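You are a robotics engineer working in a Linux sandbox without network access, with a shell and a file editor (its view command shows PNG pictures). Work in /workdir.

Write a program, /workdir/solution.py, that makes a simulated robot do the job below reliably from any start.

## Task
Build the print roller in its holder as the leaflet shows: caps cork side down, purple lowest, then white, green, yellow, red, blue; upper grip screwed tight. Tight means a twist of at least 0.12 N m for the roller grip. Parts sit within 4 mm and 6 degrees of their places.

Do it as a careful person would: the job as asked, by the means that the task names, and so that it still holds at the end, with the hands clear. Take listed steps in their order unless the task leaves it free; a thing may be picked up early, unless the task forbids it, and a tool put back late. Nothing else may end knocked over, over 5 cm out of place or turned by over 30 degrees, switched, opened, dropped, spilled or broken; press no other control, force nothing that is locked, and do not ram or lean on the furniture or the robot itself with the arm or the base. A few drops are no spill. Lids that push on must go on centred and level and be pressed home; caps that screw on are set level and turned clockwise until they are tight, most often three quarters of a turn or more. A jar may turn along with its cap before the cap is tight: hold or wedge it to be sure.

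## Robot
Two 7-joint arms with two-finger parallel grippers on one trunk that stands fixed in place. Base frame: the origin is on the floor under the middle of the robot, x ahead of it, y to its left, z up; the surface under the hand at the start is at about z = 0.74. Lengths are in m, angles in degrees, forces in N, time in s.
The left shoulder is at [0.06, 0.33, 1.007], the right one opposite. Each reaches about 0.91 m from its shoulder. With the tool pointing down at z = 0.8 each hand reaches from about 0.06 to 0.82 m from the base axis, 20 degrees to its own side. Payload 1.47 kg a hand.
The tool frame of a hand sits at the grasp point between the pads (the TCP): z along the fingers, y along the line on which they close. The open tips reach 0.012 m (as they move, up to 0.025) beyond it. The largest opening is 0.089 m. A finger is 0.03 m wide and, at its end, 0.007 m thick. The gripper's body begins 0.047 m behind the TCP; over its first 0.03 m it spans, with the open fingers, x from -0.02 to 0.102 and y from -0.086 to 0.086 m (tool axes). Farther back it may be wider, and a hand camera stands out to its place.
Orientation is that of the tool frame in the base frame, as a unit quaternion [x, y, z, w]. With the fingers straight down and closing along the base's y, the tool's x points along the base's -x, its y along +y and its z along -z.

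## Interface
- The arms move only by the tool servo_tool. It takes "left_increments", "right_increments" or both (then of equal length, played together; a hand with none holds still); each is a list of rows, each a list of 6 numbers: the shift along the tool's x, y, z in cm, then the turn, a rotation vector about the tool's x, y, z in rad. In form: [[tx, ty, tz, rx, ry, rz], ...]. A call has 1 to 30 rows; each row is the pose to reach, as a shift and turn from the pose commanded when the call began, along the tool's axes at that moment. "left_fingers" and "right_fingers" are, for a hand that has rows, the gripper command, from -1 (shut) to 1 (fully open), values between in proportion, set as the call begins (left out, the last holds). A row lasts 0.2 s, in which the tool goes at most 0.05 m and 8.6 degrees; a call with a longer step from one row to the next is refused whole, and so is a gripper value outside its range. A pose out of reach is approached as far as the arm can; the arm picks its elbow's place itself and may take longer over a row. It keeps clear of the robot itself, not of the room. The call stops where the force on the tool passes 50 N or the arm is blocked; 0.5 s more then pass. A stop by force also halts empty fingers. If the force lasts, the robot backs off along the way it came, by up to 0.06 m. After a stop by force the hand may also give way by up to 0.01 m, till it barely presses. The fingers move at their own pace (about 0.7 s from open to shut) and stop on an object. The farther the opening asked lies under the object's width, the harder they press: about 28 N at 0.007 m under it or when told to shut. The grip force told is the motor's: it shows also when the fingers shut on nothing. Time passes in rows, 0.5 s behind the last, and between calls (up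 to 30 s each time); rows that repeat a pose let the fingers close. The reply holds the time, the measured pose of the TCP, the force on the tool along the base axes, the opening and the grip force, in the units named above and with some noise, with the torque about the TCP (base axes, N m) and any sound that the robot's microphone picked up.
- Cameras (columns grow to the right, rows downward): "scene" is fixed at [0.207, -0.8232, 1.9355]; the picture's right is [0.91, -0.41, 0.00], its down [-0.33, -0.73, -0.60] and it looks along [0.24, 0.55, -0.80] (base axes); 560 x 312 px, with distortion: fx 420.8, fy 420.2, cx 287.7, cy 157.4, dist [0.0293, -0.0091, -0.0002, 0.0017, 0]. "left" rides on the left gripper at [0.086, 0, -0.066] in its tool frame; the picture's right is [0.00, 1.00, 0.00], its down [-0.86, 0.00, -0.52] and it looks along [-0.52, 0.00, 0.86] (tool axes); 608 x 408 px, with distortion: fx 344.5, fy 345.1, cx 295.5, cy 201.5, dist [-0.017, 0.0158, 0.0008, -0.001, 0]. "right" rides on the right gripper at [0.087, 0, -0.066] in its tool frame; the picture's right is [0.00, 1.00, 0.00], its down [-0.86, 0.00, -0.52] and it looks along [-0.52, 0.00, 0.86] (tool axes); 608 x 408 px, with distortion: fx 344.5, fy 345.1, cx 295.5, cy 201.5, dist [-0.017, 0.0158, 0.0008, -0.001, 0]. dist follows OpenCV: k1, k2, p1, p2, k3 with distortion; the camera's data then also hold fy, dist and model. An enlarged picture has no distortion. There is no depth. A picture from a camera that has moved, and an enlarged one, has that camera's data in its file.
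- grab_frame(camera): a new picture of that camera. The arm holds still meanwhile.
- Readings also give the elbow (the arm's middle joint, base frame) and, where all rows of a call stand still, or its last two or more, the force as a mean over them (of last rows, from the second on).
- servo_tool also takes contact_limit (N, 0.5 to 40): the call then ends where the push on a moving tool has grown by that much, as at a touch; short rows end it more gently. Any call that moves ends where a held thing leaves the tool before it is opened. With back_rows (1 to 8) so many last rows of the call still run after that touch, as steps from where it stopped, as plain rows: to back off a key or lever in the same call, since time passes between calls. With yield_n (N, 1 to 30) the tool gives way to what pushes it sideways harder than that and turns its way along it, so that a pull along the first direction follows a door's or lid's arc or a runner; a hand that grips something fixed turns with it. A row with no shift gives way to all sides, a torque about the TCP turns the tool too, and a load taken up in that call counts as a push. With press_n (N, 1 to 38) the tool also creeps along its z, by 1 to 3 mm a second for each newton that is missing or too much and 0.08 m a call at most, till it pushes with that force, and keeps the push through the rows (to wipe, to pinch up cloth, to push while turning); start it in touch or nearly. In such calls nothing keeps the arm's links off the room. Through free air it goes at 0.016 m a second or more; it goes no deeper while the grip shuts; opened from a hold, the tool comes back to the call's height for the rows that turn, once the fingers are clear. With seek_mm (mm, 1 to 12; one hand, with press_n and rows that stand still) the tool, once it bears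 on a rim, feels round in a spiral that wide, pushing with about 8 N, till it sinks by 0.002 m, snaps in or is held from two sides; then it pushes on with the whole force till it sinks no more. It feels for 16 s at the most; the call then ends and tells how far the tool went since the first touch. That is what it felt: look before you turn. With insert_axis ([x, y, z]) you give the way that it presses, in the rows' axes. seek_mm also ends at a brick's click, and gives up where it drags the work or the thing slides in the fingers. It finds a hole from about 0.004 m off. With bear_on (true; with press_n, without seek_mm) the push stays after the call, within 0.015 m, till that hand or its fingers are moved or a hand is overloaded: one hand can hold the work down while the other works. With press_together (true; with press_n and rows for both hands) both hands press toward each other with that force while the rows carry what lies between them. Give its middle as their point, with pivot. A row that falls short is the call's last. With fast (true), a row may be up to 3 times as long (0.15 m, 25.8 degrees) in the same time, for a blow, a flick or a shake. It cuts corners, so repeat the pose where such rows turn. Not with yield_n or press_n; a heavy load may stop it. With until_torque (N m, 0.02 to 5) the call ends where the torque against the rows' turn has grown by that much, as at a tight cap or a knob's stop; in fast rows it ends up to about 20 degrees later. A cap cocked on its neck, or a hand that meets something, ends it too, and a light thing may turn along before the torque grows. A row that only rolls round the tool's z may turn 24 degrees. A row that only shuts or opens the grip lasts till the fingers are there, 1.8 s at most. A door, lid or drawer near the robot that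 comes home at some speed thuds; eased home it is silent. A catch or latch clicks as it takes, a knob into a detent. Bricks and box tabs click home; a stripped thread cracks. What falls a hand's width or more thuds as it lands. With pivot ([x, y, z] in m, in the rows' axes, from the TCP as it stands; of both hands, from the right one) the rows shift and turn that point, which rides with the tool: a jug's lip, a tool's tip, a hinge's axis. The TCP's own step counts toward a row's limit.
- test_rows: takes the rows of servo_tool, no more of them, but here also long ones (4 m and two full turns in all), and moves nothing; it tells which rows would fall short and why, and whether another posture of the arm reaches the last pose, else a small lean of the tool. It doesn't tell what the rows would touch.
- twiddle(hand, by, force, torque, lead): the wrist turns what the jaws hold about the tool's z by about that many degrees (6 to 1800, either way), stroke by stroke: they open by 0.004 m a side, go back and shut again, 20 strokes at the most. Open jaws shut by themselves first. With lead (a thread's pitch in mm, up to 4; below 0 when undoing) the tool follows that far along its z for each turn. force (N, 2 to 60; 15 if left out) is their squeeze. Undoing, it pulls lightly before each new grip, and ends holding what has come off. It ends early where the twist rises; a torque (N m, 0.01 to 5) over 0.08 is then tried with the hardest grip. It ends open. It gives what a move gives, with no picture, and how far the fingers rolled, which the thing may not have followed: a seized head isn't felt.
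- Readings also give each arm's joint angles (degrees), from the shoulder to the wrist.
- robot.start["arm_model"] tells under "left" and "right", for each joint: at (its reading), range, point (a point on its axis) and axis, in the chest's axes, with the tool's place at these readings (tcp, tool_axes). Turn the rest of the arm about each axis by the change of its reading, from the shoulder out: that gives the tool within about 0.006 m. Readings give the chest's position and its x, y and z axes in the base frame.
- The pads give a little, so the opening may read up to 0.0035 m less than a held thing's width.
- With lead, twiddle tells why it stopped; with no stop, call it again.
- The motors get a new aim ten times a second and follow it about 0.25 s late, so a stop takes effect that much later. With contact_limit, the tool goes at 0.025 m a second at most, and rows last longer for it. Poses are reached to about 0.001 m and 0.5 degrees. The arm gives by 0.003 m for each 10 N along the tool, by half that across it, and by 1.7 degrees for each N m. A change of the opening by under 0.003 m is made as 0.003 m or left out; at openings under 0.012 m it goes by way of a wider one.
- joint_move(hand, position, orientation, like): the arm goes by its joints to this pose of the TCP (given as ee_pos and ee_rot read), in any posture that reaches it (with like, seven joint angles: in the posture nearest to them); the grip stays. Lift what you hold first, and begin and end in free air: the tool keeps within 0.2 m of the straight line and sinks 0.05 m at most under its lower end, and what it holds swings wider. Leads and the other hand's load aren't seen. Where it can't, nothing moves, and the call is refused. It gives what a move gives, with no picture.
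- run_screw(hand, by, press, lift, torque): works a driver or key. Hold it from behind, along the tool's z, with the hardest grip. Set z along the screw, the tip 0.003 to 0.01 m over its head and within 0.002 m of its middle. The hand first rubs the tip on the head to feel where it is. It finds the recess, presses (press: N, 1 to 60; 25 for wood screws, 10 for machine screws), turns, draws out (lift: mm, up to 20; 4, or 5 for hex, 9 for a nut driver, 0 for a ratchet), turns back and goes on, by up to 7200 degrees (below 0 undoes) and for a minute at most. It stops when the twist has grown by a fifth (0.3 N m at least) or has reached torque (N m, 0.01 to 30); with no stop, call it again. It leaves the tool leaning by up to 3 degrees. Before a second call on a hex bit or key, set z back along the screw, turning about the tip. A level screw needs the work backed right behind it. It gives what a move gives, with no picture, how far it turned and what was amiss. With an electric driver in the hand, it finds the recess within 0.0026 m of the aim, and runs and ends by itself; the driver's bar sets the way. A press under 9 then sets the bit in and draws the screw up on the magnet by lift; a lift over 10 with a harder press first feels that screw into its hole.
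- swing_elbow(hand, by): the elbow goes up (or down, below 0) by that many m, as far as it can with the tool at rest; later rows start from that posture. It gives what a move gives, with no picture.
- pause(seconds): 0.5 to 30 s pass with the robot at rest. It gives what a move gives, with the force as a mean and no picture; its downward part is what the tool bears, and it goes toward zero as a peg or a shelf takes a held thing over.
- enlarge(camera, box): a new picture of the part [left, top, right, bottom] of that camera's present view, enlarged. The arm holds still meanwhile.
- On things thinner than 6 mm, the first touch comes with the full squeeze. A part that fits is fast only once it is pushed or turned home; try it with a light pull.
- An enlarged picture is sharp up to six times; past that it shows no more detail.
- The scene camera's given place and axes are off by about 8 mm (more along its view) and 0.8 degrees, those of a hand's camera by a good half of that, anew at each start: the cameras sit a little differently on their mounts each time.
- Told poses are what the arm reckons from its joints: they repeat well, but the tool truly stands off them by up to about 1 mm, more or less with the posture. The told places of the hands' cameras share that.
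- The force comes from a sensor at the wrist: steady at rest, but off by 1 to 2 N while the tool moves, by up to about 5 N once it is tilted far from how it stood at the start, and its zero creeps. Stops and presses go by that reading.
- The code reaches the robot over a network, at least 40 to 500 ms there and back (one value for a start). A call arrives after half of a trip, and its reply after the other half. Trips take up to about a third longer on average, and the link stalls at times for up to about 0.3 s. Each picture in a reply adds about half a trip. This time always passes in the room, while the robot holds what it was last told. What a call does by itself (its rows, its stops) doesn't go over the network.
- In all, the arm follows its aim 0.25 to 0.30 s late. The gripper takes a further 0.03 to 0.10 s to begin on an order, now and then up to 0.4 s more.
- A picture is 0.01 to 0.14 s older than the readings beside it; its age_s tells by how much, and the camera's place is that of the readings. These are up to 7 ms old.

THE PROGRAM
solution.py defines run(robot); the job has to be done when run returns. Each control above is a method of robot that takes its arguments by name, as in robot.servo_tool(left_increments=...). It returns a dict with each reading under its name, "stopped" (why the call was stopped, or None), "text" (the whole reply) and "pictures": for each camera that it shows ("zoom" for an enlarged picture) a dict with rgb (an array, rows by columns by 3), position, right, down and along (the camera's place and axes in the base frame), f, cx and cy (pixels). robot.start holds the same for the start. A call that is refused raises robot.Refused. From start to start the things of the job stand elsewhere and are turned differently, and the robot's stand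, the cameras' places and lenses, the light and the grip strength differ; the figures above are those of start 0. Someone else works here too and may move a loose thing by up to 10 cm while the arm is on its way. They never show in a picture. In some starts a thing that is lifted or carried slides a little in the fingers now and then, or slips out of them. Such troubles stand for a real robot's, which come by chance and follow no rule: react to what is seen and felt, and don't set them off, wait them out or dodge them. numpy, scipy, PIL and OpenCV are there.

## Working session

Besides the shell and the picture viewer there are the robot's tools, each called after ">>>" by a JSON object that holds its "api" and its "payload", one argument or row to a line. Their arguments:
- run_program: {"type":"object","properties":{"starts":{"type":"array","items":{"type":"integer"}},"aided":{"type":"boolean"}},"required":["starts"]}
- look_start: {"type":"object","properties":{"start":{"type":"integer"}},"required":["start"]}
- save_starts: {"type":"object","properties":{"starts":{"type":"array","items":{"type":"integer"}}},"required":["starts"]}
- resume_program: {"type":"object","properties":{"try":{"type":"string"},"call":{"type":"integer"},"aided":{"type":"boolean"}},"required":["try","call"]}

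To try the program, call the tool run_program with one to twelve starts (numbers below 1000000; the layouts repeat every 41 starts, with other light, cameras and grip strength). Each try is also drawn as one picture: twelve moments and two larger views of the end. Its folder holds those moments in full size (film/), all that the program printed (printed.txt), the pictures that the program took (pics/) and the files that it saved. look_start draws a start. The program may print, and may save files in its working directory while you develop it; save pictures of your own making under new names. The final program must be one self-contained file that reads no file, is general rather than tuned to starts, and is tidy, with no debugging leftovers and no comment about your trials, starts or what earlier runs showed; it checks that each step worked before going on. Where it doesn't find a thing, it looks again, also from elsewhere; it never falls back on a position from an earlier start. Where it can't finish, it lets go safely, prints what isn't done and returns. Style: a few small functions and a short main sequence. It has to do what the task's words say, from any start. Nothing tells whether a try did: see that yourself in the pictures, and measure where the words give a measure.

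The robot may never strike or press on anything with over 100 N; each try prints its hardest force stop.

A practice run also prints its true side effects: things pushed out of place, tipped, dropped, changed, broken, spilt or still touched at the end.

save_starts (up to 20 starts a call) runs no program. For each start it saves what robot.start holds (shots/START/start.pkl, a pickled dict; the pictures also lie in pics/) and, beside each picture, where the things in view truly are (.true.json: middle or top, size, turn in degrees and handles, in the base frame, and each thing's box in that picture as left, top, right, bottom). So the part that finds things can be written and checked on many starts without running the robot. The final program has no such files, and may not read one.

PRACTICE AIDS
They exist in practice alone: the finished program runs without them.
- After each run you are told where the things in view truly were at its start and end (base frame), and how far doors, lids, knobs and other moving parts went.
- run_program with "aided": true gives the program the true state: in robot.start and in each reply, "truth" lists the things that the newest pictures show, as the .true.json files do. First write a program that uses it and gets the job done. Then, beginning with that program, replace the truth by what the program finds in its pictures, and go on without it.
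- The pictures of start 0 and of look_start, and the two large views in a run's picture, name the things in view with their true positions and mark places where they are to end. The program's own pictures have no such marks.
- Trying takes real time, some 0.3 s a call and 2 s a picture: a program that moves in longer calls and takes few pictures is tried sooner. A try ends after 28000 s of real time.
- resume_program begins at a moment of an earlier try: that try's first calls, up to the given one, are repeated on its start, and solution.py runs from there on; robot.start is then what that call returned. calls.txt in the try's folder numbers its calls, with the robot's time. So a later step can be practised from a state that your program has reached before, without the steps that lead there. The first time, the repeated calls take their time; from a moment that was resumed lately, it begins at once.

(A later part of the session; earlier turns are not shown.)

View /workdir/runs/047_start33/film.png

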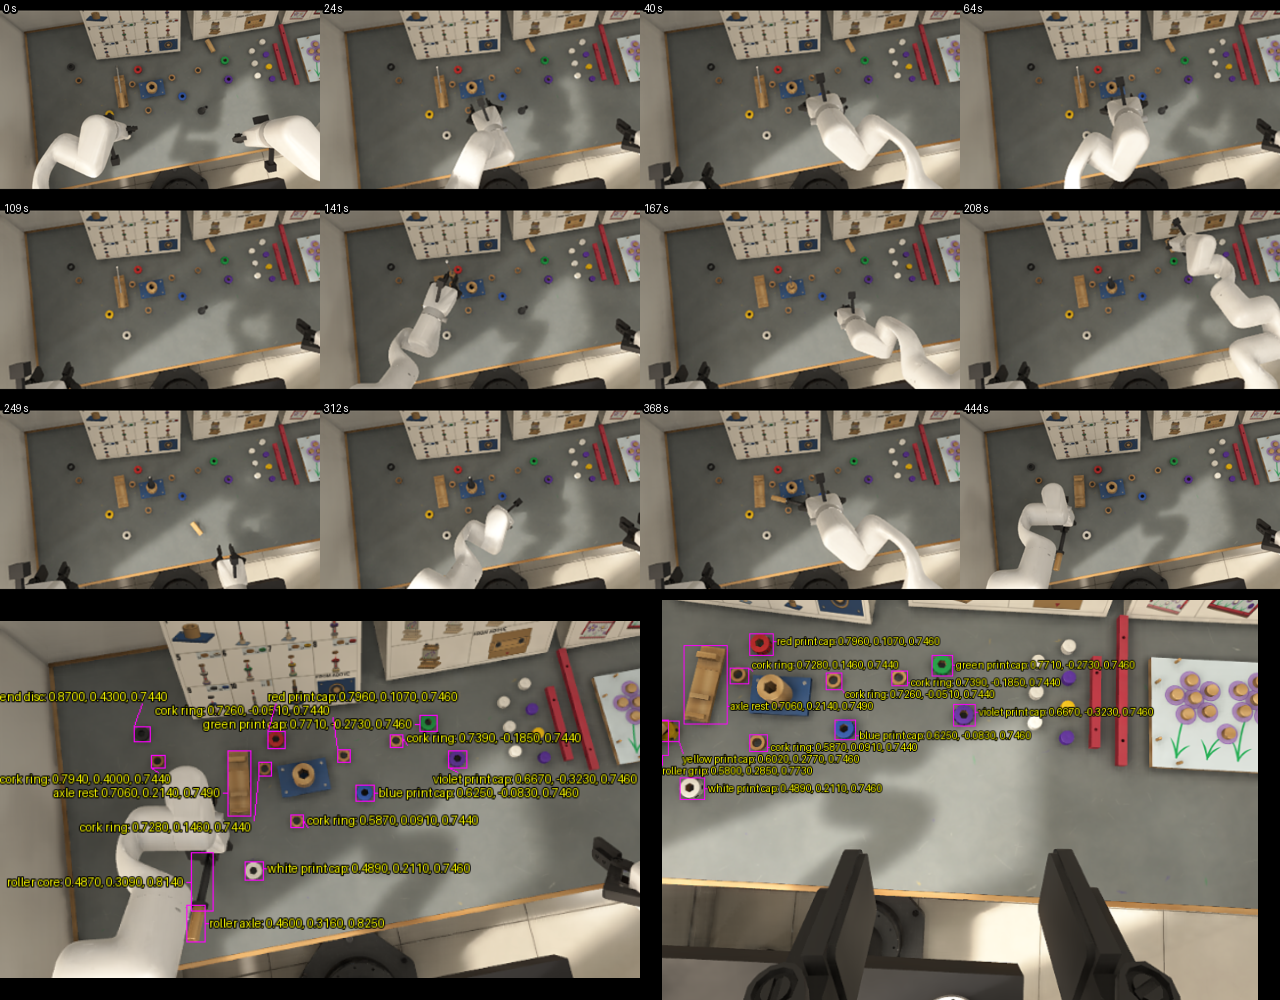

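```bash
cd /workdir && cat src/g_hand.py && cat src/h_main.py
```

```text
# ---------------------------------------------------------------- taking things up

def pinch(azimuth, lean, depth, width):
    """The tool's pose with the pads on both sides of the origin, and their lowest corner depth below it."""
    slope, side = np.tan(max(abs(lean), 1) * DEG), 1 if lean >= 0 else -1
    back = min(15 * MM, depth / 2 * (1 / slope - slope))
    corner = turn("z", azimuth) @ shift(-side * back, 0, -depth)
    return corner @ leaning(0, lean) @ shift(side * 15 * MM, 0, -tip_length(width))


def grasps(thing):
    """The ways to take a thing as it rests, with the fingers level: a rank, and the tool's pose."""
    shape, axis, slant, step = thing.shape, thing.pose[:3, 2], np.eye(4), 1
    if shape.length < 0.02:
        height, depth = shape.length / 2, shape.length / 2 - 1.8 * MM
        azimuths, leans = range(0, 360, 15), (40, 47, 32, 54, 24, 15, 61)
        top = axis if axis[2] > -0.5 else -axis
        if top[2] < np.cos(4 * DEG):
            slant = turn("z", heading(top)) @ turn("y", np.arccos(top[2]) / DEG)
    elif abs(axis[2]) > 0.7:
        height, depth = shape.length - 12 * MM if axis[2] > 0 else 12 * MM, (46 if shape is GRIP else 20) * MM
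        azimuths = heading(thing.pose[:3, 0]) + np.arange(0, 360, 60)
        leans, step = ((0, 12, 20), 30) if shape is GRIP else ((30, 20, 40, 50, 10), 1)
    elif shape is AXLE:
        height, depth, azimuths, leans = 55 * MM, 8 * MM, [heading(axis)], (-23, -20, -12, 0)
    else:
        height, depth = 0.68 * shape.length, 11.5 * MM
        azimuths, leans = [heading(axis), heading(-axis)], (0, 15, -15, 30, -25, 45, 55)
    point = carried(thing.pose, height * UP)
    for (rank, lean), azimuth in itertools.product(enumerate(leans), azimuths):
        tool = shift(*point) @ slant @ pinch(azimuth, lean, min(depth, point[2] - TABLE - 1.8 * MM), thing.kind.width)
        if abs(tool[2, 1]) < np.sin(7 * DEG):
            yield step * rank, tool


def facing(tool):
    """The heading of the side that the camera is on or, with the camera well below, of the fingers."""
    return heading(tool[:3, 0] + tool[:3, 2] * (1 if tool[2, 0] > 0 else 1.7))


def twist(arm, tool):
    """How far the tool faces to the left of the line from the shoulder."""
    return wrapped(facing(tool) - heading(tool[:3, 3] - arm.chain.shoulder))


def effort(arm, tool):
    across = max(0, -tool[1, 3] * np.sign(arm.chain.shoulder[1]) - 0.15)
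    return abs(twist(arm, tool)) / 25 + 15 * np.linalg.norm(tool[:3, 3] - arm.chain.shoulder) + 30 * across


def aside_from(tool, back, aside, up):
    """The tool's pose moved away from its camera's side, along its closing line, and up (mm)."""
    across = np.cross(tool[:3, 1], UP)
    return shift(*(back * across / np.linalg.norm(across) + aside * tool[:3, 1] + up * UP) * MM) @ tool


def spread_for(thing):
    """The opening with which the fingers pass over a thing."""
    return thing.kind.width + 16 * MM


def strain(joints):
    """How far a posture is from a plain one."""
    return (abs(joints / DEG) - [90, 90, 10, 150, 30, 100, 120]).clip(0).sum() / 10


def plan_pick(bench, thing, can_place):
    """The best arm and grasp after which can_place(arm, in_hand) holds, with the posture to look from."""
    opening, options, number = spread_for(thing), [], itertools.count()
    on_rest = thing.shape is AXLE and thing.middle[2] > TABLE + 16 * MM
    ignore = [thing] + [other for other in bench.loose if other.shape is REST and on_rest]
    for rank, tool in grasps(thing):
        gap = bench.clearance(placed(tool, hand_balls(opening)), ignore)
        crowding = max(0, 9 * MM - gap) / MM
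        failures = sum(distance(tool, other) < 0.03 for other in bench.failed)
        for arm in bench.arms if gap > 2 * MM else ():
            heapq.heappush(options, (rank + crowding + 5 * failures + effort(arm, tool), next(number), arm, tool, None))
    while options:
        cost, _, arm, tool, joints = heapq.heappop(options)
        if joints is None:
            joints = bench.posture(arm, [aside_from(tool, 20, 0, 55), shift(z=0.05) @ tool, tool], ignore, opening)
            if joints is not None:
                heapq.heappush(options, (cost + strain(joints), next(number), arm, tool, joints))
        elif can_place(arm, inverse(tool) @ thing.pose) and bench.route(arm, joints):
            return arm, tool, joints
    return None


def pick(bench, thing, arm, tool, joints):
    """Looks at the thing from close by, closes on it and lifts it."""
    bench.failed.append(tool)
    bench.travel(arm, joints)
    arm.set_fingers(spread_for(thing))
    view = arm.look(thing.balls() + [0, 0, 0, 12 * MM], bench.built)
    yaws = range(-30, 30, 6) if thing.shape in (CAP, DISC, CORE) else (-3, 0, 3)
    before = thing.middle
    thing.pose, share = fit_resting(view, thing.shape, thing.pose, 10 * MM, yaws)
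    if share < 0.35:
        raise Trouble(f"the {thing.kind.name} is not where it was")
    planned = shift(*thing.middle - before) @ tool
    tool = min((pose for _, pose in grasps(thing)), key=lambda pose: distance(pose, planned))
    arm.slide(shift(z=30 * MM) @ tool)
    if arm.slide(tool, pace=4 * MM, contact_limit=4):
        if (arm.pose - tool)[2, 3] > 3 * MM:
            arm.slide(shift(z=0.05) @ arm.pose)
            raise Trouble(f"the fingers touched something beside the {thing.kind.name}")
        arm.slide(shift(z=2 * MM) @ arm.aim)
    arm.set_fingers(thing.kind.width - 9 * MM)
    bench.loose.remove(thing)
    arm.held, arm.in_hand = thing, inverse(arm.pose) @ thing.pose
    arm.in_hand[1, 3] -= carried(arm.in_hand, thing.shape.middle)[1]
    arm.slide(shift(z=0.05) @ arm.aim, pace=0.01)
    check_hold(arm)
    bench.failed.pop()


def drag(bench, thing):
    """Draws a thing out of a tight spot with the shut finger tips on its middle; returns whether a hand got there."""
    others = [other for other in bench.loose + bench.built if other is not thing]
    ways = [shift(*carried(turn("z", azimuth), [0.04, 0, 0])) for azimuth in range(0, 360, 30)]
    ways.sort(key=lambda way: -min(other.distance(carried(way, [thing.middle]))[0] for other in others))
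    tools = [shift(*thing.middle) @ pinch(azimuth, lean, 0, 0) for lean in (45, 55) for azimuth in range(0, 360, 15)]
    options = sorted(itertools.product(bench.arms, tools), key=lambda option: effort(*option))
    for way, (arm, tool) in itertools.product(ways[:4], options):
        if bench.clearance(placed(tool, hand_balls(MM)), [thing]) > 4 * MM:
            joints = bench.posture(arm, [shift(z=0.07) @ tool, tool, way @ tool], [thing], MM, margin=4 * MM)
            if joints is not None and bench.route(arm, joints):
                bench.travel(arm, joints)
                arm.set_fingers(0)
                arm.slide(tool, pace=4 * MM, contact_limit=3)
                arm.slide(way @ arm.aim, pace=4 * MM, contact_limit=8)
                arm.slide(shift(z=0.07) @ arm.aim)
                bench.travel(arm, HOME)
                return True
    return False


def holds(arm):
    return arm.held is not None and abs(arm.opening - arm.held.kind.width) < 5 * MM


def check_hold(arm):
    if not holds(arm):
        raise Trouble(f"the {arm.held.kind.name} is not in the fingers")


def way_out(tool):
    """Where the open hand draws back to: along the fingers or, from high over the roller, up and aside."""
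    return tool @ (shift(-0.05, 0, -0.03) if tool[2, 2] < -0.98 and tool[2, 3] > 0.97 else shift(z=-0.09))


def let_go(arm, opening):
    arm.set_fingers(opening)
    arm.held = None
    arm.slide(way_out(arm.aim), pace=0.015)


def see_held(arm, view):
    """Measures how the thing sits in the fingers; returns whether it shows there.

    The axle and the grip are seen end on, which tells little of their distance: that is kept as it was grasped."""
    shape, expected = arm.held.shape, view.tool @ arm.in_hand
    pads = view.tool @ shift(z=15 * MM)
    spread = {GRIP: [0.2, 1, 0.3, 1, 0.7, 2], AXLE: [2, 1, 0.5, 2, 2, 2]}.get(shape, [2, 1, 2, 1, 3, 2])
    guesses = [pads @ turn("y", tilt) @ inverse(pads) @ expected for tilt in (0, -4, 4)]
    fits = [fit_edges(view, shape, best_overlap(view, shape, [guess], 7 * MM), expected, pads, spread)
            for guess in guesses]
    pose, share = max(fits, key=lambda fit: fit[1])
    if share > 0.4:
        arm.in_hand, arm.held.pose = inverse(view.tool) @ pose, pose
    return share > 0.4


# ---------------------------------------------------------------- putting them on

def seat_for(bench, kind):
    """What the part goes on, and how high on that its lower end comes to rest."""
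    if kind.shape is AXLE:
        return bench.built[0], 8 * MM
    if kind.shape in (CORE, GRIP):
        return bench.built[1], (70 if kind.shape is CORE else 199) * MM
    return bench.built[2], 8 * MM + sum(part.shape.length for part in bench.built[3:])


def entries(bench, kind):
    """The part's poses just over the top of what is built, in each turn that fits."""
    base = seat_for(bench, kind)[0]
    top = max(carried(part.pose, part.shape.length * UP)[2] for part in bench.built)
    over = base.pose @ shift(z=top - base.pose[2, 3] + 3 * MM)
    return [over @ turn("z", yaw) for yaw in range(0, 360, 20 if kind.shape in (RING, GRIP) else 60)]


def builder(bench):
    """The arm that is nearer to the holder."""
    return min(bench.arms, key=lambda arm: np.linalg.norm(arm.chain.shoulder - bench.built[0].middle))


def plan_entry(bench, arm, kind, in_hand):
    """The posture from which to look at the part and its place, or None."""
    base, height = seat_for(bench, kind)
    if in_hand[2, 2] > 0.3 or kind.shape is GRIP and (in_hand[2, 2] > -0.9 or arm is not builder(bench)):
        return None
    sweep = FIRST_TURN if kind.shape is GRIP and aslant(in_hand) else 0
    for entry in sorted(entries(bench, kind), key=lambda pose: abs(twist(arm, pose @ inverse(in_hand)) - 0.4 * sweep)):
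        tool = entry @ inverse(in_hand)
        low = shift(z=base.pose[2, 3] + height - entry[2, 3]) @ tool
        aside = (60 if kind.shape is AXLE else 40) * np.sign(-arm.chain.shoulder[1])
        poses = [aside_from(tool, 25, aside, 12), shift(z=8 * MM) @ tool, *spun(low, in_hand, [sweep, 0])]
        joints = bench.posture(arm, poses + [way_out(low)], bench.built, kind.width)
        if joints is not None:
            return joints
    return None


def see_base(bench, base, view):
    """Measures where the top of the holder, axle or core is; the last two have play in the socket."""
    socket = shift(*carried(bench.built[0].pose, 27 * MM * UP))
    upright = shift(*socket[:2, 3], base.pose[2, 3]) @ turn("z", heading(base.pose[:3, 0]))
    view.screens += [part for part in bench.built if part is not base and part.shape is not HOLDER]
    yaws = range(-30, 30, 5) if base.shape is CORE else (0,)
    top = TOPS[base.shape]
    start = best_overlap(view, top, [upright @ turn("z", yaw) for yaw in yaws], 5 * MM)
    spread = [2, 2, 0.5, 0.1, 0.1, 0.3] if base.shape is HOLDER else [1, 1, 0.3, 0.7, 0.7, 10]
    expected = shift(*upright[:3, 3] - start[:3, 3]) @ start
    base.pose, share = fit_edges(view, top, start, expected, socket, spread)
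    if share < 0.3:
        raise Trouble(f"the {base.kind.name} does not show in its place")


def line_up(bench, arm, back):
    """Brings the held part just over its place, measured in one picture, and so many mm back from there."""
    kind = arm.held.kind
    base = seat_for(bench, kind)[0]
    joints = plan_entry(bench, arm, kind, arm.in_hand)
    if joints is None:
        raise Trouble(f"the {kind.name} cannot be brought over its place")
    bench.travel(arm, joints)
    check_hold(arm)
    arm.held.pose = arm.pose @ arm.in_hand
    ends = np.vstack([arm.held.balls(high=min(0.07, kind.shape.length)), base.balls(low=base.shape.length - 0.02)])
    view = arm.look(ends + [0, 0, 0, 5 * MM])
    if not see_held(arm, view):
        raise Trouble(f"the {kind.name} does not show in the fingers")
    view.screens.append(arm.held)
    see_base(bench, base, view)
    entry = max(entries(bench, kind), key=lambda pose: pose[:3, 0] @ arm.held.pose[:3, 0])
    arm.settle(aside_from(entry @ inverse(arm.in_hand), back, 0, 0))


def lower(bench, arm):
    """Lowers the held part on to its seat, or as far as the hand clears the rod; returns False if it sticks."""
    base, height = seat_for(bench, arm.held.kind)
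    tool, down = arm.aim, -base.pose[:3, 2]
    level = carried(inverse(base.pose), (tool @ arm.in_hand)[:3, 3])[2]
    entered = level - base.shape.length + {CORE: 16, GRIP: 5.5}.get(arm.held.shape, 9) * MM
    depth = entered if arm.held.shape is GRIP else level - height - MM
    body = np.array([ball for ball in hand_balls(arm.opening) if ball[2] < -0.04])
    while bench.clearance(placed(shift(*down * depth) @ tool, body)) < 5 * MM:
        depth -= 2 * MM
    for degrees in (3, 4, 0):
        if not arm.slide(shift(*down * min(entered, depth)) @ tool, pace=1.5 * MM, contact_limit=4) and depth > entered:
            arm.slide(shift(*down * depth) @ tool, pace=5 * MM, contact_limit=6)
        if tool[2, 3] - arm.pose[2, 3] > max(depth - 5 * MM, 5.3 * MM) or not holds(arm):
            return True
        if degrees:
            arm.rock((arm.pose @ arm.in_hand)[:3, 3], degrees)
    arm.slide(shift(z=5 * MM) @ tool, pace=0.01)
    return False


def put_on(bench, arm):
    """Puts the held part in its place; the upper grip gets its first turns on the thread."""
    for back in (0, 1.5, -1.5):
        line_up(bench, arm, back)
        if start_thread(bench, arm) if arm.held.shape is GRIP else lower(bench, arm):
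            return let_go(arm, spread_for(arm.held))
    raise Trouble(f"the {arm.held.kind.name} does not go on")


def rise_of(bench, part):
    """Looks at a part from the side; returns how far it stands above its seat, or None if it is not there."""
    base, height = seat_for(bench, part.kind)
    *others, below = [other for other in bench.built if other is not part]
    ways = [turn("z", aside)[:3, :3] @ [-0.14, 0, 0.2] for aside in (0, -35, 35)]
    view = bench.look_at(part.balls(high=min(part.shape.length, 0.08)) + [0, 0, 0, 12 * MM], ways)
    view.screens += others[1:]
    uncovered = fit_edges(view, below.shape, below.pose, below.pose, below.pose, [1, 1, 1, 1, 1, 5])[1]
    view.screens.append(below)
    yaws = range(-30, 30, 6) if part.shape in (CORE, CAP, DISC, GRIP) else (0,)
    start = best_overlap(view, part.shape, [part.pose @ turn("z", yaw) for yaw in yaws], 4 * MM)
    expected = shift(*part.pose[:3, 3] - start[:3, 3]) @ start
    part.pose, share = fit_edges(view, part.shape, start, expected, expected, [1, 1, 2, 1, 1, 10])
    least = max(0.72 if part.shape in (RING, DISC) else 0.5, uncovered - 0.1)
    return carried(inverse(base.pose), part.pose[:3, 3])[2] - height if share > least else None


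def seated(bench, kind):
    """Whether the next part sits in its place; if so, it counts as built."""
    base, height = seat_for(bench, kind)
    thread = 3 * MM if kind.shape is GRIP else 0
    part = Thing(kind, base.pose @ shift(z=height + thread))
    bench.loose.append(part)
    rise = rise_of(bench, part)
    if rise is None or not -4 * MM < rise < 3 * MM + 1.5 * thread:
        return False
    bench.built.append(bench.loose.pop())
    return True


# ---------------------------------------------------------------- the thread

PITCH = 1.25  # mm a turn
TIGHT = 0.22  # N m; from 0.12 on the grip counts as tight
FIRST_TURN = 100  # degrees in the stroke that finds the thread


def aslant(in_hand):
    """Whether the hand leans on the upper grip, as it must where the holder stands far off."""
    return in_hand[2, 2] > -np.cos(6 * DEG)


def spun(tool, in_hand, angles):
    """The tool's poses as it turns what it holds clockwise by these angles."""
    if not aslant(in_hand):
        return [tool @ turn("z", angle) for angle in angles]
    axis = shift(*carried(tool @ in_hand, GRIP.middle))
    return [axis @ turn("z", -angle) @ inverse(axis) @ tool for angle in angles]


def stroke(arm):
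    """The leaning hand goes back open and gives the upper grip a sixth of a turn; returns whether the twist rose."""
    arm.set_fingers(spread_for(arm.held))
    back = 60 * round((twist(arm, arm.aim) - 30) / 60)
    arm.play(spun(arm.aim, arm.in_hand, np.linspace(0, back, abs(back) // 7 + 2)))
    arm.set_fingers(arm.held.kind.width - 9 * MM)
    check_hold(arm)
    return "torque" in (arm.play(spun(arm.aim, arm.in_hand, range(5, 61, 5)), until_torque=TIGHT) or "")


def screw(arm, degrees):
    """Turns the upper grip clockwise stroke by stroke, and ends open; returns whether the twist rose."""
    if aslant(arm.in_hand):
        risen = any(stroke(arm) for _ in range(degrees // 60))
        arm.set_fingers(spread_for(arm.held))
        return risen
    axis = arm.aim[:2, 3]
    reply = arm.note(arm.robot.twiddle(hand=arm.side, by=degrees, lead=PITCH, torque=TIGHT))
    centred = shift(*axis, arm.pose[2, 3]) @ leaning(heading(arm.pose[:3, 0]), 0)
    back = -60 * round(arm.joints[6] / DEG / 60) * np.sign(arm.chain.axes[6] @ arm.chain.tool[:3, 2])
    arm.play([centred @ turn("z", angle) for angle in np.linspace(0, back, int(abs(back) / 7) + 2)])
    return "twist" in (reply["stopped"] or "")


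def start_thread(bench, arm):
    """Sets the upper grip on the rod and turns it on; returns whether a light pull then lifts the roller."""
    unloaded = arm.weigh()
    if not lower(bench, arm):
        return False
    step = 5 if aslant(arm.in_hand) else 20
    arm.play(spun(arm.aim, arm.in_hand, range(step, FIRST_TURN + 1, step)), press_n=4, until_torque=TIGHT)
    seat = arm.aim
    for lift in (7 * MM, 15 * MM):
        arm.slide(shift(z=lift) @ seat, pace=1.5 * MM)
        if arm.weigh() - unloaded > 0.75:
            arm.slide(seat, pace=1.5 * MM, contact_limit=4)
            screw(arm, 360)
            return True
    return False


def tighten(bench):
    """Takes the upper grip from above, screws it home, and checks that it bears the twist there."""
    grip = bench.built[-1]
    ways = [(rank, arm, tool) for arm in bench.arms for rank, tool in grasps(grip)]
    for _, arm, tool in sorted(ways, key=lambda way: way[0] + effort(*way[1:])):
        joints = bench.posture(arm, [way_out(tool), tool], bench.built)
        if joints is not None:
            break
    else:
        raise Trouble("the hands have no way to the upper grip")
    arm.set_fingers(0.07)
    bench.travel(arm, joints)
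    if arm.slide(tool, pace=5 * MM, contact_limit=4):
        raise Trouble("the fingers touched the upper grip too soon")
    arm.held, arm.in_hand = grip, inverse(tool) @ grip.pose
    for _ in range(4):
        if screw(arm, 720):
            break
    arm.set_fingers(grip.kind.width - 9 * MM)
    stopped = arm.play(spun(arm.aim, arm.in_hand, range(1, 21)), until_torque=TIGHT)
    let_go(arm, 0.07)
    rise = rise_of(bench, grip)
    if "torque" not in (stopped or "") or rise is None or rise > 2.5 * MM:
        raise Trouble("the upper grip is not screwed tight")


# ---------------------------------------------------------------- setting things down

def plan_rest(bench, arm, thing, in_hand, stance):
    """A free spot for this arm to set the thing down in this stance: the posture over it and the thing's pose."""
    rolled = [shift(z=TABLE) @ stance.pose @ turn("z", roll) for roll in range(0, 360, 3)]
    resting = min(rolled, key=lambda pose: (pose @ inverse(in_hand))[2, 2])
    lowest = (placed(resting @ inverse(in_hand), hand_balls(spread_for(thing))) @ [0, 0, 1, -1]).min()
    if stance.on or lowest < TABLE - 3 * MM:
        return None
    side = np.sign(arm.chain.shoulder[1])
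    taker, reach = (arm, 0.55) if stance in thing.kind.upsets else (builder(bench), 0.61)
    places = np.mgrid[0.4:0.71:0.06, -0.42:0.43:0.06, 0:1].reshape(3, -1).T
    places = places[np.linalg.norm((places - taker.chain.shoulder)[:, :2], axis=1) < reach]
    others = [other for other in bench.loose + bench.built if other is not thing]
    for place in sorted(places, key=lambda place: np.linalg.norm(place - [0.6, 0.27 * side, 0])):
        yaw = heading(place - arm.chain.shoulder) - facing(resting @ inverse(in_hand))
        pose = shift(*place) @ turn("z", yaw) @ resting
        if min(other.distance(Thing(thing.kind, pose).balls()[:, :3]).min() for other in others) > 0.06:
            tool = pose @ inverse(in_hand)
            joints = bench.posture(arm, [shift(z=0.05) @ tool, tool, tool @ shift(z=-0.09)], [thing], spread_for(thing))
            if joints is not None:
                return joints, pose
    return None


def set_down(bench, arm, stance):
    """Sets the held thing on a free spot of the table."""
    thing = arm.held
    place = plan_rest(bench, arm, thing, arm.in_hand, stance)
    if place is None:
        raise Trouble(f"there is no room to set the {thing.kind.name} down")
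    bench.travel(arm, place[0])
    check_hold(arm)
    see_held(arm, arm.look(Thing(thing.kind, arm.pose @ arm.in_hand).balls() + [0, 0, 0, 8 * MM]))
    tool = place[1] @ inverse(arm.in_hand)
    if not arm.slide(shift(z=8 * MM) @ tool, pace=4 * MM, contact_limit=4):
        arm.slide(shift(z=-3 * MM) @ tool, pace=1.5 * MM, contact_limit=2.5)
    let_go(arm, spread_for(thing))
    thing.pose = place[1]
    bench.loose.append(thing)


def find_hole(bench, grip):
    """Looks at one end of the upper grip, and turns its model so that the hole is where it truly is."""
    axis = grip.pose[:3, 2]
    ways = [0.17 * UP + 0.16 * carried(turn("z", end + aside), axis)
            for aside in (0, -25, 25, -45, 45) for end in (0, 180)]
    view = bench.look_at(grip.balls() + [0, 0, 0, 12 * MM], [0.22 * UP] if abs(axis[2]) > 0.7 else ways)
    swap = shift(z=GRIP.length) @ turn("x", 180)
    toward = grip.pose if axis @ (view.pose[:3, 3] - grip.middle) < 0 else grip.pose @ swap
    toward, share = fit_resting(view, GRIP, toward, 8 * MM, (-4, 0, 4))
    if share < 0.45:
        raise Trouble("the upper grip is not where it was")
    hole = fit_edges(view, GRIP_HOLE, toward, toward, toward, [0.3, 0.3, 0.5, 0.1, 0.1, 0.1])[1] > 0.5
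    grip.pose = toward if hole else toward @ swap


# ---------------------------------------------------------------- the job

ORDER = ["axle", "core", "purple cap", "cork ring", "white cap", "cork ring", "green cap", "cork ring", "yellow cap",
         "cork ring", "red cap", "cork ring", "blue cap", "end disc", "upper grip"]


def reset(bench, thing):
    """Picks a thing up and sets it on a free spot, as upright as the hands can."""
    for stance in sorted(thing.kind.stances + thing.kind.upsets, key=lambda stance: -stance.pose[2, 2]):
        way = plan_pick(bench, thing, lambda arm, in_hand: plan_rest(bench, arm, thing, in_hand, stance))
        if way:
            pick(bench, thing, *way)
            return set_down(bench, way[0], stance)
    if drag(bench, thing):
        raise Trouble(f"the {thing.kind.name} had to be drawn out of a tight spot")
    raise Trouble(f"the hands have no way to the {thing.kind.name}")


def take(bench, things):
    """Picks one of the things up so that it can go on; if it rests awkwardly, it is first set down another way."""
    kind = things[0].kind
    for _ in range(4):
        for thing in things:
            bench.seek(thing)
            if kind.shape is GRIP:
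                find_hole(bench, thing)
            way = plan_pick(bench, thing, lambda arm, in_hand: plan_entry(bench, arm, kind, in_hand) is not None)
            if way:
                pick(bench, thing, *way)
                return way[0]
        reset(bench, things[0])
    raise Trouble(f"the {kind.name} cannot be held so that it goes on")


def upset(thing):
    return thing.shape is CAP and thing.pose[2, 2] < 0.7


def right_cap(bench, cap):
    """Turns a fallen cap cork side down; only then does its colour show well, so the table is surveyed again."""
    for _ in range(4):
        bench.seek(cap)
        if upset(cap) and bench.examine(cap):
            reset(bench, cap)
    bench.survey(missing(bench))


def add_part(bench, name):
    for cap in filter(upset, bench.parts(name)):
        right_cap(bench, cap)
    things = [thing for thing in bench.parts(name) if not upset(thing)]
    if not things:
        raise Trouble(f"no {name} lies ready in sight")
    put_on(bench, take(bench, things))
    if not seated(bench, KINDS[name]):
        raise Trouble(f"the {name} is not in its place")


def missing(bench):
    return ORDER[len(bench.built[1:]):]


def free_hands(bench):
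    """Sets down what a hand still holds, and opens the fingers."""
    for arm in bench.arms:
        arm.note(arm.robot.pause(seconds=1))
        if holds(arm):
            stances = arm.held.kind.stances + arm.held.kind.upsets
            free = [stance for stance in stances if plan_rest(bench, arm, arm.held, arm.in_hand, stance)]
            set_down(bench, arm, (free + stances)[0])
        arm.held = None
        arm.set_fingers(0.06)


def take_stock(bench):
    """Finds out afresh what is built and where the other parts are."""
    free_hands(bench)
    if bench.floor > TABLE:
        for arm in bench.arms:
            arm.swing(HOME)
        for arm in bench.arms:
            calibrate(bench, arm)
    elif missing(bench):
        seated(bench, KINDS[missing(bench)[0]])
    if missing(bench):
        bench.survey(missing(bench))


def run(robot):
    bench, setbacks, undone = Bench(robot), collections.Counter(), None
    while setbacks[len(bench.built)] < 6:
        try:
            take_stock(bench)
            for name in missing(bench):
                add_part(bench, name)
            tighten(bench)
            undone = None
            break
        except (Trouble, robot.Refused) as trouble:
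            print(f"Setback: {trouble}.")
            setbacks[len(bench.built)] += 1
            undone = [f"putting the {name} on" for name in missing(bench)] + ["tightening the upper grip"]
    try:
        free_hands(bench)
        for arm in bench.arms:
            bench.travel(arm, HOME)
    except (Trouble, robot.Refused) as trouble:
        print(f"The arms stay where they are: {trouble}.")
    print("Not done: " + ", ".join(undone) + "." if undone else "The roller is built and its upper grip is tight.")
```

```bash
cd /workdir && cat src/e_arm.py && cat x_far.py && grep -h "Arm.weigh" runs/042_*/trace.txt | head -40; ls runs | tail -30
```

```text
# ---------------------------------------------------------------- the arms

class Trouble(Exception):
    """A step did not work."""


HOME = np.array([3, -42, 0, 110, 0, 75, 0]) * DEG
CAMERA = shift(0.086, 0, -0.066) @ turn("y", -31.1) @ turn("z", 90)
FULL_OPENING = 0.089


def tip_length(opening):
    """How far the finger tips reach beyond the TCP; they swing forward as they close."""
    return np.sqrt(0.054 ** 2 - ((opening - 0.018) / 2) ** 2) - 0.029


def finger_shape(opening):
    gap, tip = opening / 2 / MM, tip_length(opening) / MM
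    blocks = [(15.5, 0, 7.5, tip - 45, tip + 0.5), (9, 7, 13, tip - 45, tip - 7), (11, 2, 40, -70, tip - 38)]
    return Shape([(rectangle(-half, half, *sorted([side * (gap + inner), side * (gap + outer)])), low, high)
                  for half, inner, outer, low, high in blocks for side in (-1, 1)])


def hand_balls(opening):
    """Balls (x, y, z, radius) that cover the hand, in the tool frame."""
    gap, tip = opening / 2 / MM, tip_length(opening) / MM
    half = [(x, gap + 4, tip - back, 4.5) for x in (-10.5, 0, 10.5) for back in (4.5, 14, 26, 38)]
    half += [(0, gap + 8, tip - 24, 9), (0, gap + 10, tip - 44, 13), (0, gap + 28, -66, 18),
             (0, 30, -70, 25), (0, 22, -100, 32), (0, 14, -130, 38)]
    middle = [(0, 0, -70, 25), (-40, 0, -83, 21), (-40, 0, -103, 21), (88, 0, -68, 22), (66, 0, -85, 11),
              (48, 0, -98, 11), (0, 0, -165, 55), (0, 0, -210, 52), (0, 0, -250, 52)]
    return np.array(half + [(x, -y, z, radius) for x, y, z, radius in half] + middle) * MM


def placed(pose, balls):
    return np.column_stack([carried(pose, balls[:, :3]), balls[:, 3]])


class Chain:
    """An arm's kinematics, from the model that the robot tells."""

    def __init__(self, start, side):
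        model = start["arm_model"][side]
        chest = frame(np.array(start["chest axes"]).T, start["chest position"])
        self.zero, self.range = np.array(model["at"]) * DEG, np.array(model["range"]) * DEG
        self.points = carried(chest, model["point"])
        self.axes = np.array(model["axis"]) @ chest[:3, :3].T
        self.axes /= np.linalg.norm(self.axes, axis=1, keepdims=True)
        self.tool = chest @ frame(np.array(model["tool_axes"]).T, model["tcp"])
        self.shoulder = self.points[0]

    def forward(self, joints):
        """The tool's pose, and each joint's point and axis."""
        pose, points, axes = np.eye(4), [], []
        for point, axis, angle in zip(self.points, self.axes, joints - self.zero):
            points.append(pose[:3, :3] @ point + pose[:3, 3])
            axes.append(pose[:3, :3] @ axis)
            swing = rotation_by(axis * angle)
            pose = pose @ frame(swing, point - swing @ point)
        return pose @ self.tool, np.array(points), np.array(axes)

    def solve(self, target, joints, ease=0.0):
        """Joints near the given ones that reach the target, or None. Ease draws them to a plain posture."""
        low, high = self.range[:, 0] + 6 * DEG, self.range[:, 1] - 6 * DEG
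        low[3] = 27 * DEG
        for count in range(60):
            pose, points, axes = self.forward(joints)
            miss = np.r_[target[:3, 3] - pose[:3, 3], 0.2 * cv2.Rodrigues(target[:3, :3] @ pose[:3, :3].T)[0][:, 0]]
            easing = ease if count < 25 else 0.0
            if not easing and np.linalg.norm(miss) < 0.2 * MM:
                return joints
            rates = np.vstack([np.cross(axes, pose[:3, 3] - points).T, 0.2 * axes.T])
            back = rates.T @ np.linalg.inv(rates @ rates.T + 1e-5 * np.eye(6))
            pull = -easing * joints * [0.3, 0, 1, 0, 0.3, 0, 0.1]
            change = back @ miss + pull - back @ (rates @ pull)
            joints = np.clip(joints + change * min(1, 0.3 / np.abs(change).max()), low, high)
        return None

    def postures(self, target):
        """Elbow-up postures that reach the target, the plainest first."""
        way = target[:3, 3] - 0.247 * target[:3, 2] - self.shoulder
        if np.linalg.norm(way) > 0.725:
            return
        swing = heading(way) * self.axes[0, 2]
        for roll, bend in ((0, 30), (0, -30), (80, 50), (-80, 50), (140, 60), (-140, 60)):
            seed = np.array([swing, 15, 0, 110, roll, bend, 0]) * DEG
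            pose, _, axes = self.forward(seed)
            twist = np.arctan2(np.cross(pose[:3, 1], target[:3, 1]) @ axes[6], pose[:3, 1] @ target[:3, 1])
            seed[6] = np.clip(twist, -160 * DEG, 160 * DEG)
            joints = self.solve(target, seed, ease=0.3)
            if joints is not None and (abs(joints / DEG - [0, 0, 0, 0, roll, 0, 0])[:5:2] < [110, 75, 100]).all():
                yield joints

    def balls(self, joints, hand):
        """Balls that cover the forearm and the hand."""
        pose, points, _ = self.forward(joints)
        forearm = np.column_stack([np.linspace(points[3], points[5], 6), np.linspace(0.075, 0.06, 6)])
        return np.vstack([forearm, placed(pose, hand)])


class Arm:
    """One arm with its hand and camera; it keeps the last readings and the pose last commanded."""

    def __init__(self, robot, side):
        self.robot, self.side = robot, side
        self.chain = Chain(robot.start, side)
        self.mount, self.mount_error = CAMERA, np.eye(4)
        self.waiting = self.chain.balls(HOME, hand_balls(FULL_OPENING))
        self.held, self.in_hand = None, None
        self.note(robot.start)

    def note(self, reply, aim=None):
        def read(name):
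            return np.array(reply[f"{self.side}_{name}"], float)

        self.pose = frame(Rotation.from_quat(read("ee_rot")).as_matrix(), read("ee_pos"))
        self.joints, self.opening = read("joint angles") * DEG, float(read("opening"))
        self.force = read("ft_force")
        arrived = aim is not None and not reply["stopped"] and distance(self.pose, aim) < 3 * MM
        self.aim = aim if arrived else self.pose
        return reply

    def balls(self, joints):
        """Balls that cover the forearm, the hand and what it holds."""
        load = [Thing(self.held.kind, self.in_hand).balls()] if self.held else []
        return self.chain.balls(joints, np.vstack([hand_balls(self.opening)] + load))

    def play(self, poses, opening=None, **options):
        """Moves the tool through these poses; returns why it stopped, or None."""
        if opening is not None:
            options[f"{self.side}_fingers"] = float(np.clip(2 * opening / FULL_OPENING - 1, -1, 1))
        for first in range(0, len(poses), 30):
            batch = poses[first:first + 30]
            rows = [as_step(inverse(self.aim) @ pose) * [100, 100, 100, 1, 1, 1] for pose in batch]
            options[f"{self.side}_increments"] = np.array(rows).tolist()
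            stopped = self.note(self.robot.servo_tool(**options), batch[-1])["stopped"]
            if stopped:
                return stopped
        return None

    def slide(self, target, pace=0.03, **options):
        """Moves the tool in a straight line, by pace a row; returns why it stopped, or None."""
        start, step = self.aim, as_step(inverse(self.aim) @ target)
        count = int(max(np.linalg.norm(step[:3]) / pace, np.linalg.norm(step[3:]) / (6 * DEG))) + 1
        stopped = self.play([start @ nudge(step * (k + 1) / count) for k in range(count)], **options)
        if stopped:
            done = as_step(inverse(start) @ self.pose)[:3] @ step[:3] / (step[:3] @ step[:3] + 1e-12)
            self.aim = start @ nudge(step * np.clip(done, 0, 1))
        return stopped

    def rock(self, point, degrees):
        """Rolls the tool once round a cone about the point while it pushes down a little."""
        pivot, start = shift(*point), self.aim
        angles = np.arange(17) * np.pi / 6
        rolls = np.column_stack([np.cos(angles), np.sin(angles), np.sin(2 * angles)])
        rolls[[0, 1, -2, -1]] *= [[0], [0.5], [0.5], [0]]
        self.play([shift(z=-4 * MM) @ pivot @ frame(rotation_by(roll * degrees * DEG)) @ inverse(pivot) @ start
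                   for roll in rolls])
        self.aim = shift(z=-4 * MM) @ start

    def settle(self, target):
        """Comes down on the target from above, and again until the readings agree with it."""
        for _ in range(5):
            self.slide(shift(z=8 * MM) @ target)
            self.slide(target, pace=5 * MM)
            if np.linalg.norm((self.pose - target)[:2, 3]) < 0.45 * MM:
                return
            self.aim = frame(self.aim[:3, :3], self.pose[:3, 3])

    def weigh(self):
        """The downward force on the tool at rest."""
        self.note(self.robot.pause(seconds=1), self.aim)
        return -self.force[2]

    def set_fingers(self, opening):
        self.play([self.aim] * 2, opening)

    def swing(self, joints):
        """Goes by the joints to a posture; returns why it stopped, or None."""
        target = self.chain.forward(joints)[0]
        try:
            reply = self.robot.joint_move(hand=self.side, position=target[:3, 3].tolist(), like=(joints / DEG).tolist(),
                                          orientation=Rotation.from_matrix(target[:3, :3]).as_quat().tolist())
            return self.note(reply, target)["stopped"]
        except self.robot.Refused:  # as where two joints line up: the same way then goes in rows
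            way = np.linspace(self.joints, joints, int(abs(joints - self.joints).sum() / (4 * DEG)) + 2)
            return self.play([self.chain.forward(posture)[0] for posture in way[1:]])

    def look(self, at=None, screens=()):
        """A picture from the hand's camera, enlarged on the balls (x, y, z, radius) if any are given."""
        if at is None:
            picture = self.robot.grab_frame(camera=self.side)["pictures"][self.side]
        else:
            picture = self.robot.enlarge(camera=self.side, box=self.box_round(np.array(at)))["pictures"]["zoom"]
        view = View(picture, self.mount_error, screens)
        view.tool = view.told @ inverse(self.mount)
        view.screens.append(Thing(Kind("fingers", finger_shape(self.opening)), view.tool))
        return view

    def box_round(self, balls):
        picture = self.robot.start["pictures"][self.side]
        size = np.array(picture["rgb"].shape[1::-1])
        local = carried(inverse(self.pose @ self.mount @ self.mount_error), balls[:, :3])
        pixels = np.array([picture["cx"], picture["cy"]]) + picture["f"] * local[:, :2] / local[:, 2:]
        radii = picture["f"] * balls[:, 3:] / local[:, 2:]
        low, high = (pixels - radii).min(0), (pixels + radii).max(0)
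        half = size * np.clip(((high - low) / size).max(), 1 / 6, 0.98) / 2
        middle = np.clip((low + high) / 2, half, size - half)
        return [int(edge) for edge in np.r_[middle - half, middle + half]]


ORDER[2:] = ['upper grip']
_cal = calibrate
def calibrate(bench, arm):
    _cal(bench, arm)
    if bench.built[0].middle[0] < 0.67:
        ORDER[2:] = ['cork ring' if bench.built[0].middle[1] < 0.03 else 'red cap']
        globals()['tighten'] = lambda bench: None
_put = put_on
def put_on(bench, arm):
    if arm.held.shape in (RING, CAP) and not STATE.get('did'):
        STATE['did'] = 1
        for z, az, arm_way in itertools.product(np.arange(0.012, 0.09, 0.004), (-90, 90, -75, 75, -105, 105), (0,)):
            p = carried(bench.built[0].pose, [0.056, 0.008, z])
            tool = shift(*p) @ turn('z', az - facing(inverse(arm.in_hand))) @ inverse(arm.in_hand)
            j = bench.posture(arm, [shift(z=0.05) @ tool, tool], opening=arm.opening + 0.005, margin=0.003)
            if j is not None and bench.route(arm, j):
                bench.travel(arm, j); arm.slide(tool, pace=0.005, contact_limit=4)
                arm.set_fingers(arm.opening + 0.005); arm.held = None
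                arm.slide(shift(z=0.07) @ arm.aim); bench.travel(arm, HOME)
                raise Trouble(f'test drop {z:.3f} {az}')
    _put(bench, arm)
trace('stroke', lambda r, a: (r, a.pose[:3, 3] * 1000, _tl(a.pose), a.joints / DEG, a.force, round(a.opening * 1000, 1)))
trace('drag', lambda r, b, t: (r, t.middle * 1000))
Arm.weigh [402-403] t=694 cpu=0.0 -0.0
Arm.weigh [406-407] t=701 cpu=0.0 1.4
Arm.weigh [427-428] t=773 cpu=0.0 0.5
Arm.weigh [431-432] t=780 cpu=0.0 2.0
Arm.weigh [411-412] t=862 cpu=0.0 1.1
Arm.weigh [415-416] t=870 cpu=0.0 2.6
Arm.weigh [453-454] t=950 cpu=0.0 0.1
Arm.weigh [461-462] t=968 cpu=0.0 1.0
Arm.weigh [411-412] t=854 cpu=0.0 -0.2
Arm.weigh [415-416] t=863 cpu=0.0 1.7
Arm.weigh [389-390] t=743 cpu=0.0 -0.5
Arm.weigh [393-394] t=750 cpu=0.0 0.8
Arm.weigh [421-422] t=715 cpu=0.0 0.3
Arm.weigh [425-426] t=722 cpu=0.0 1.8
Arm.weigh [419-420] t=726 cpu=0.0 1.2
Arm.weigh [427-428] t=743 cpu=0.0 2.6
Arm.weigh [470-471] t=838 cpu=0.0 -0.1
Arm.weigh [474-475] t=845 cpu=0.0 1.2
Arm.weigh [403-404] t=695 cpu=0.0 -0.1
Arm.weigh [407-408] t=702 cpu=0.0 1.5
Arm.weigh [397-398] t=742 cpu=0.0 0.5
Arm.weigh [401-402] t=750 cpu=0.0 2.0
042_start50
042_start51
042_start52
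042_start53
042_start54
042_start55
042_start56
042_start67
042_start68
042_start69
043_start53
044_start1
044_start12
044_start26
044_start5
045_start30
045_start31
045_start32
045_start33
045_start34
045_start35
045_start36
045_start37
045_start38
045_start39
045_start40
047_start1
047_start33
047_start40
047_start74
```

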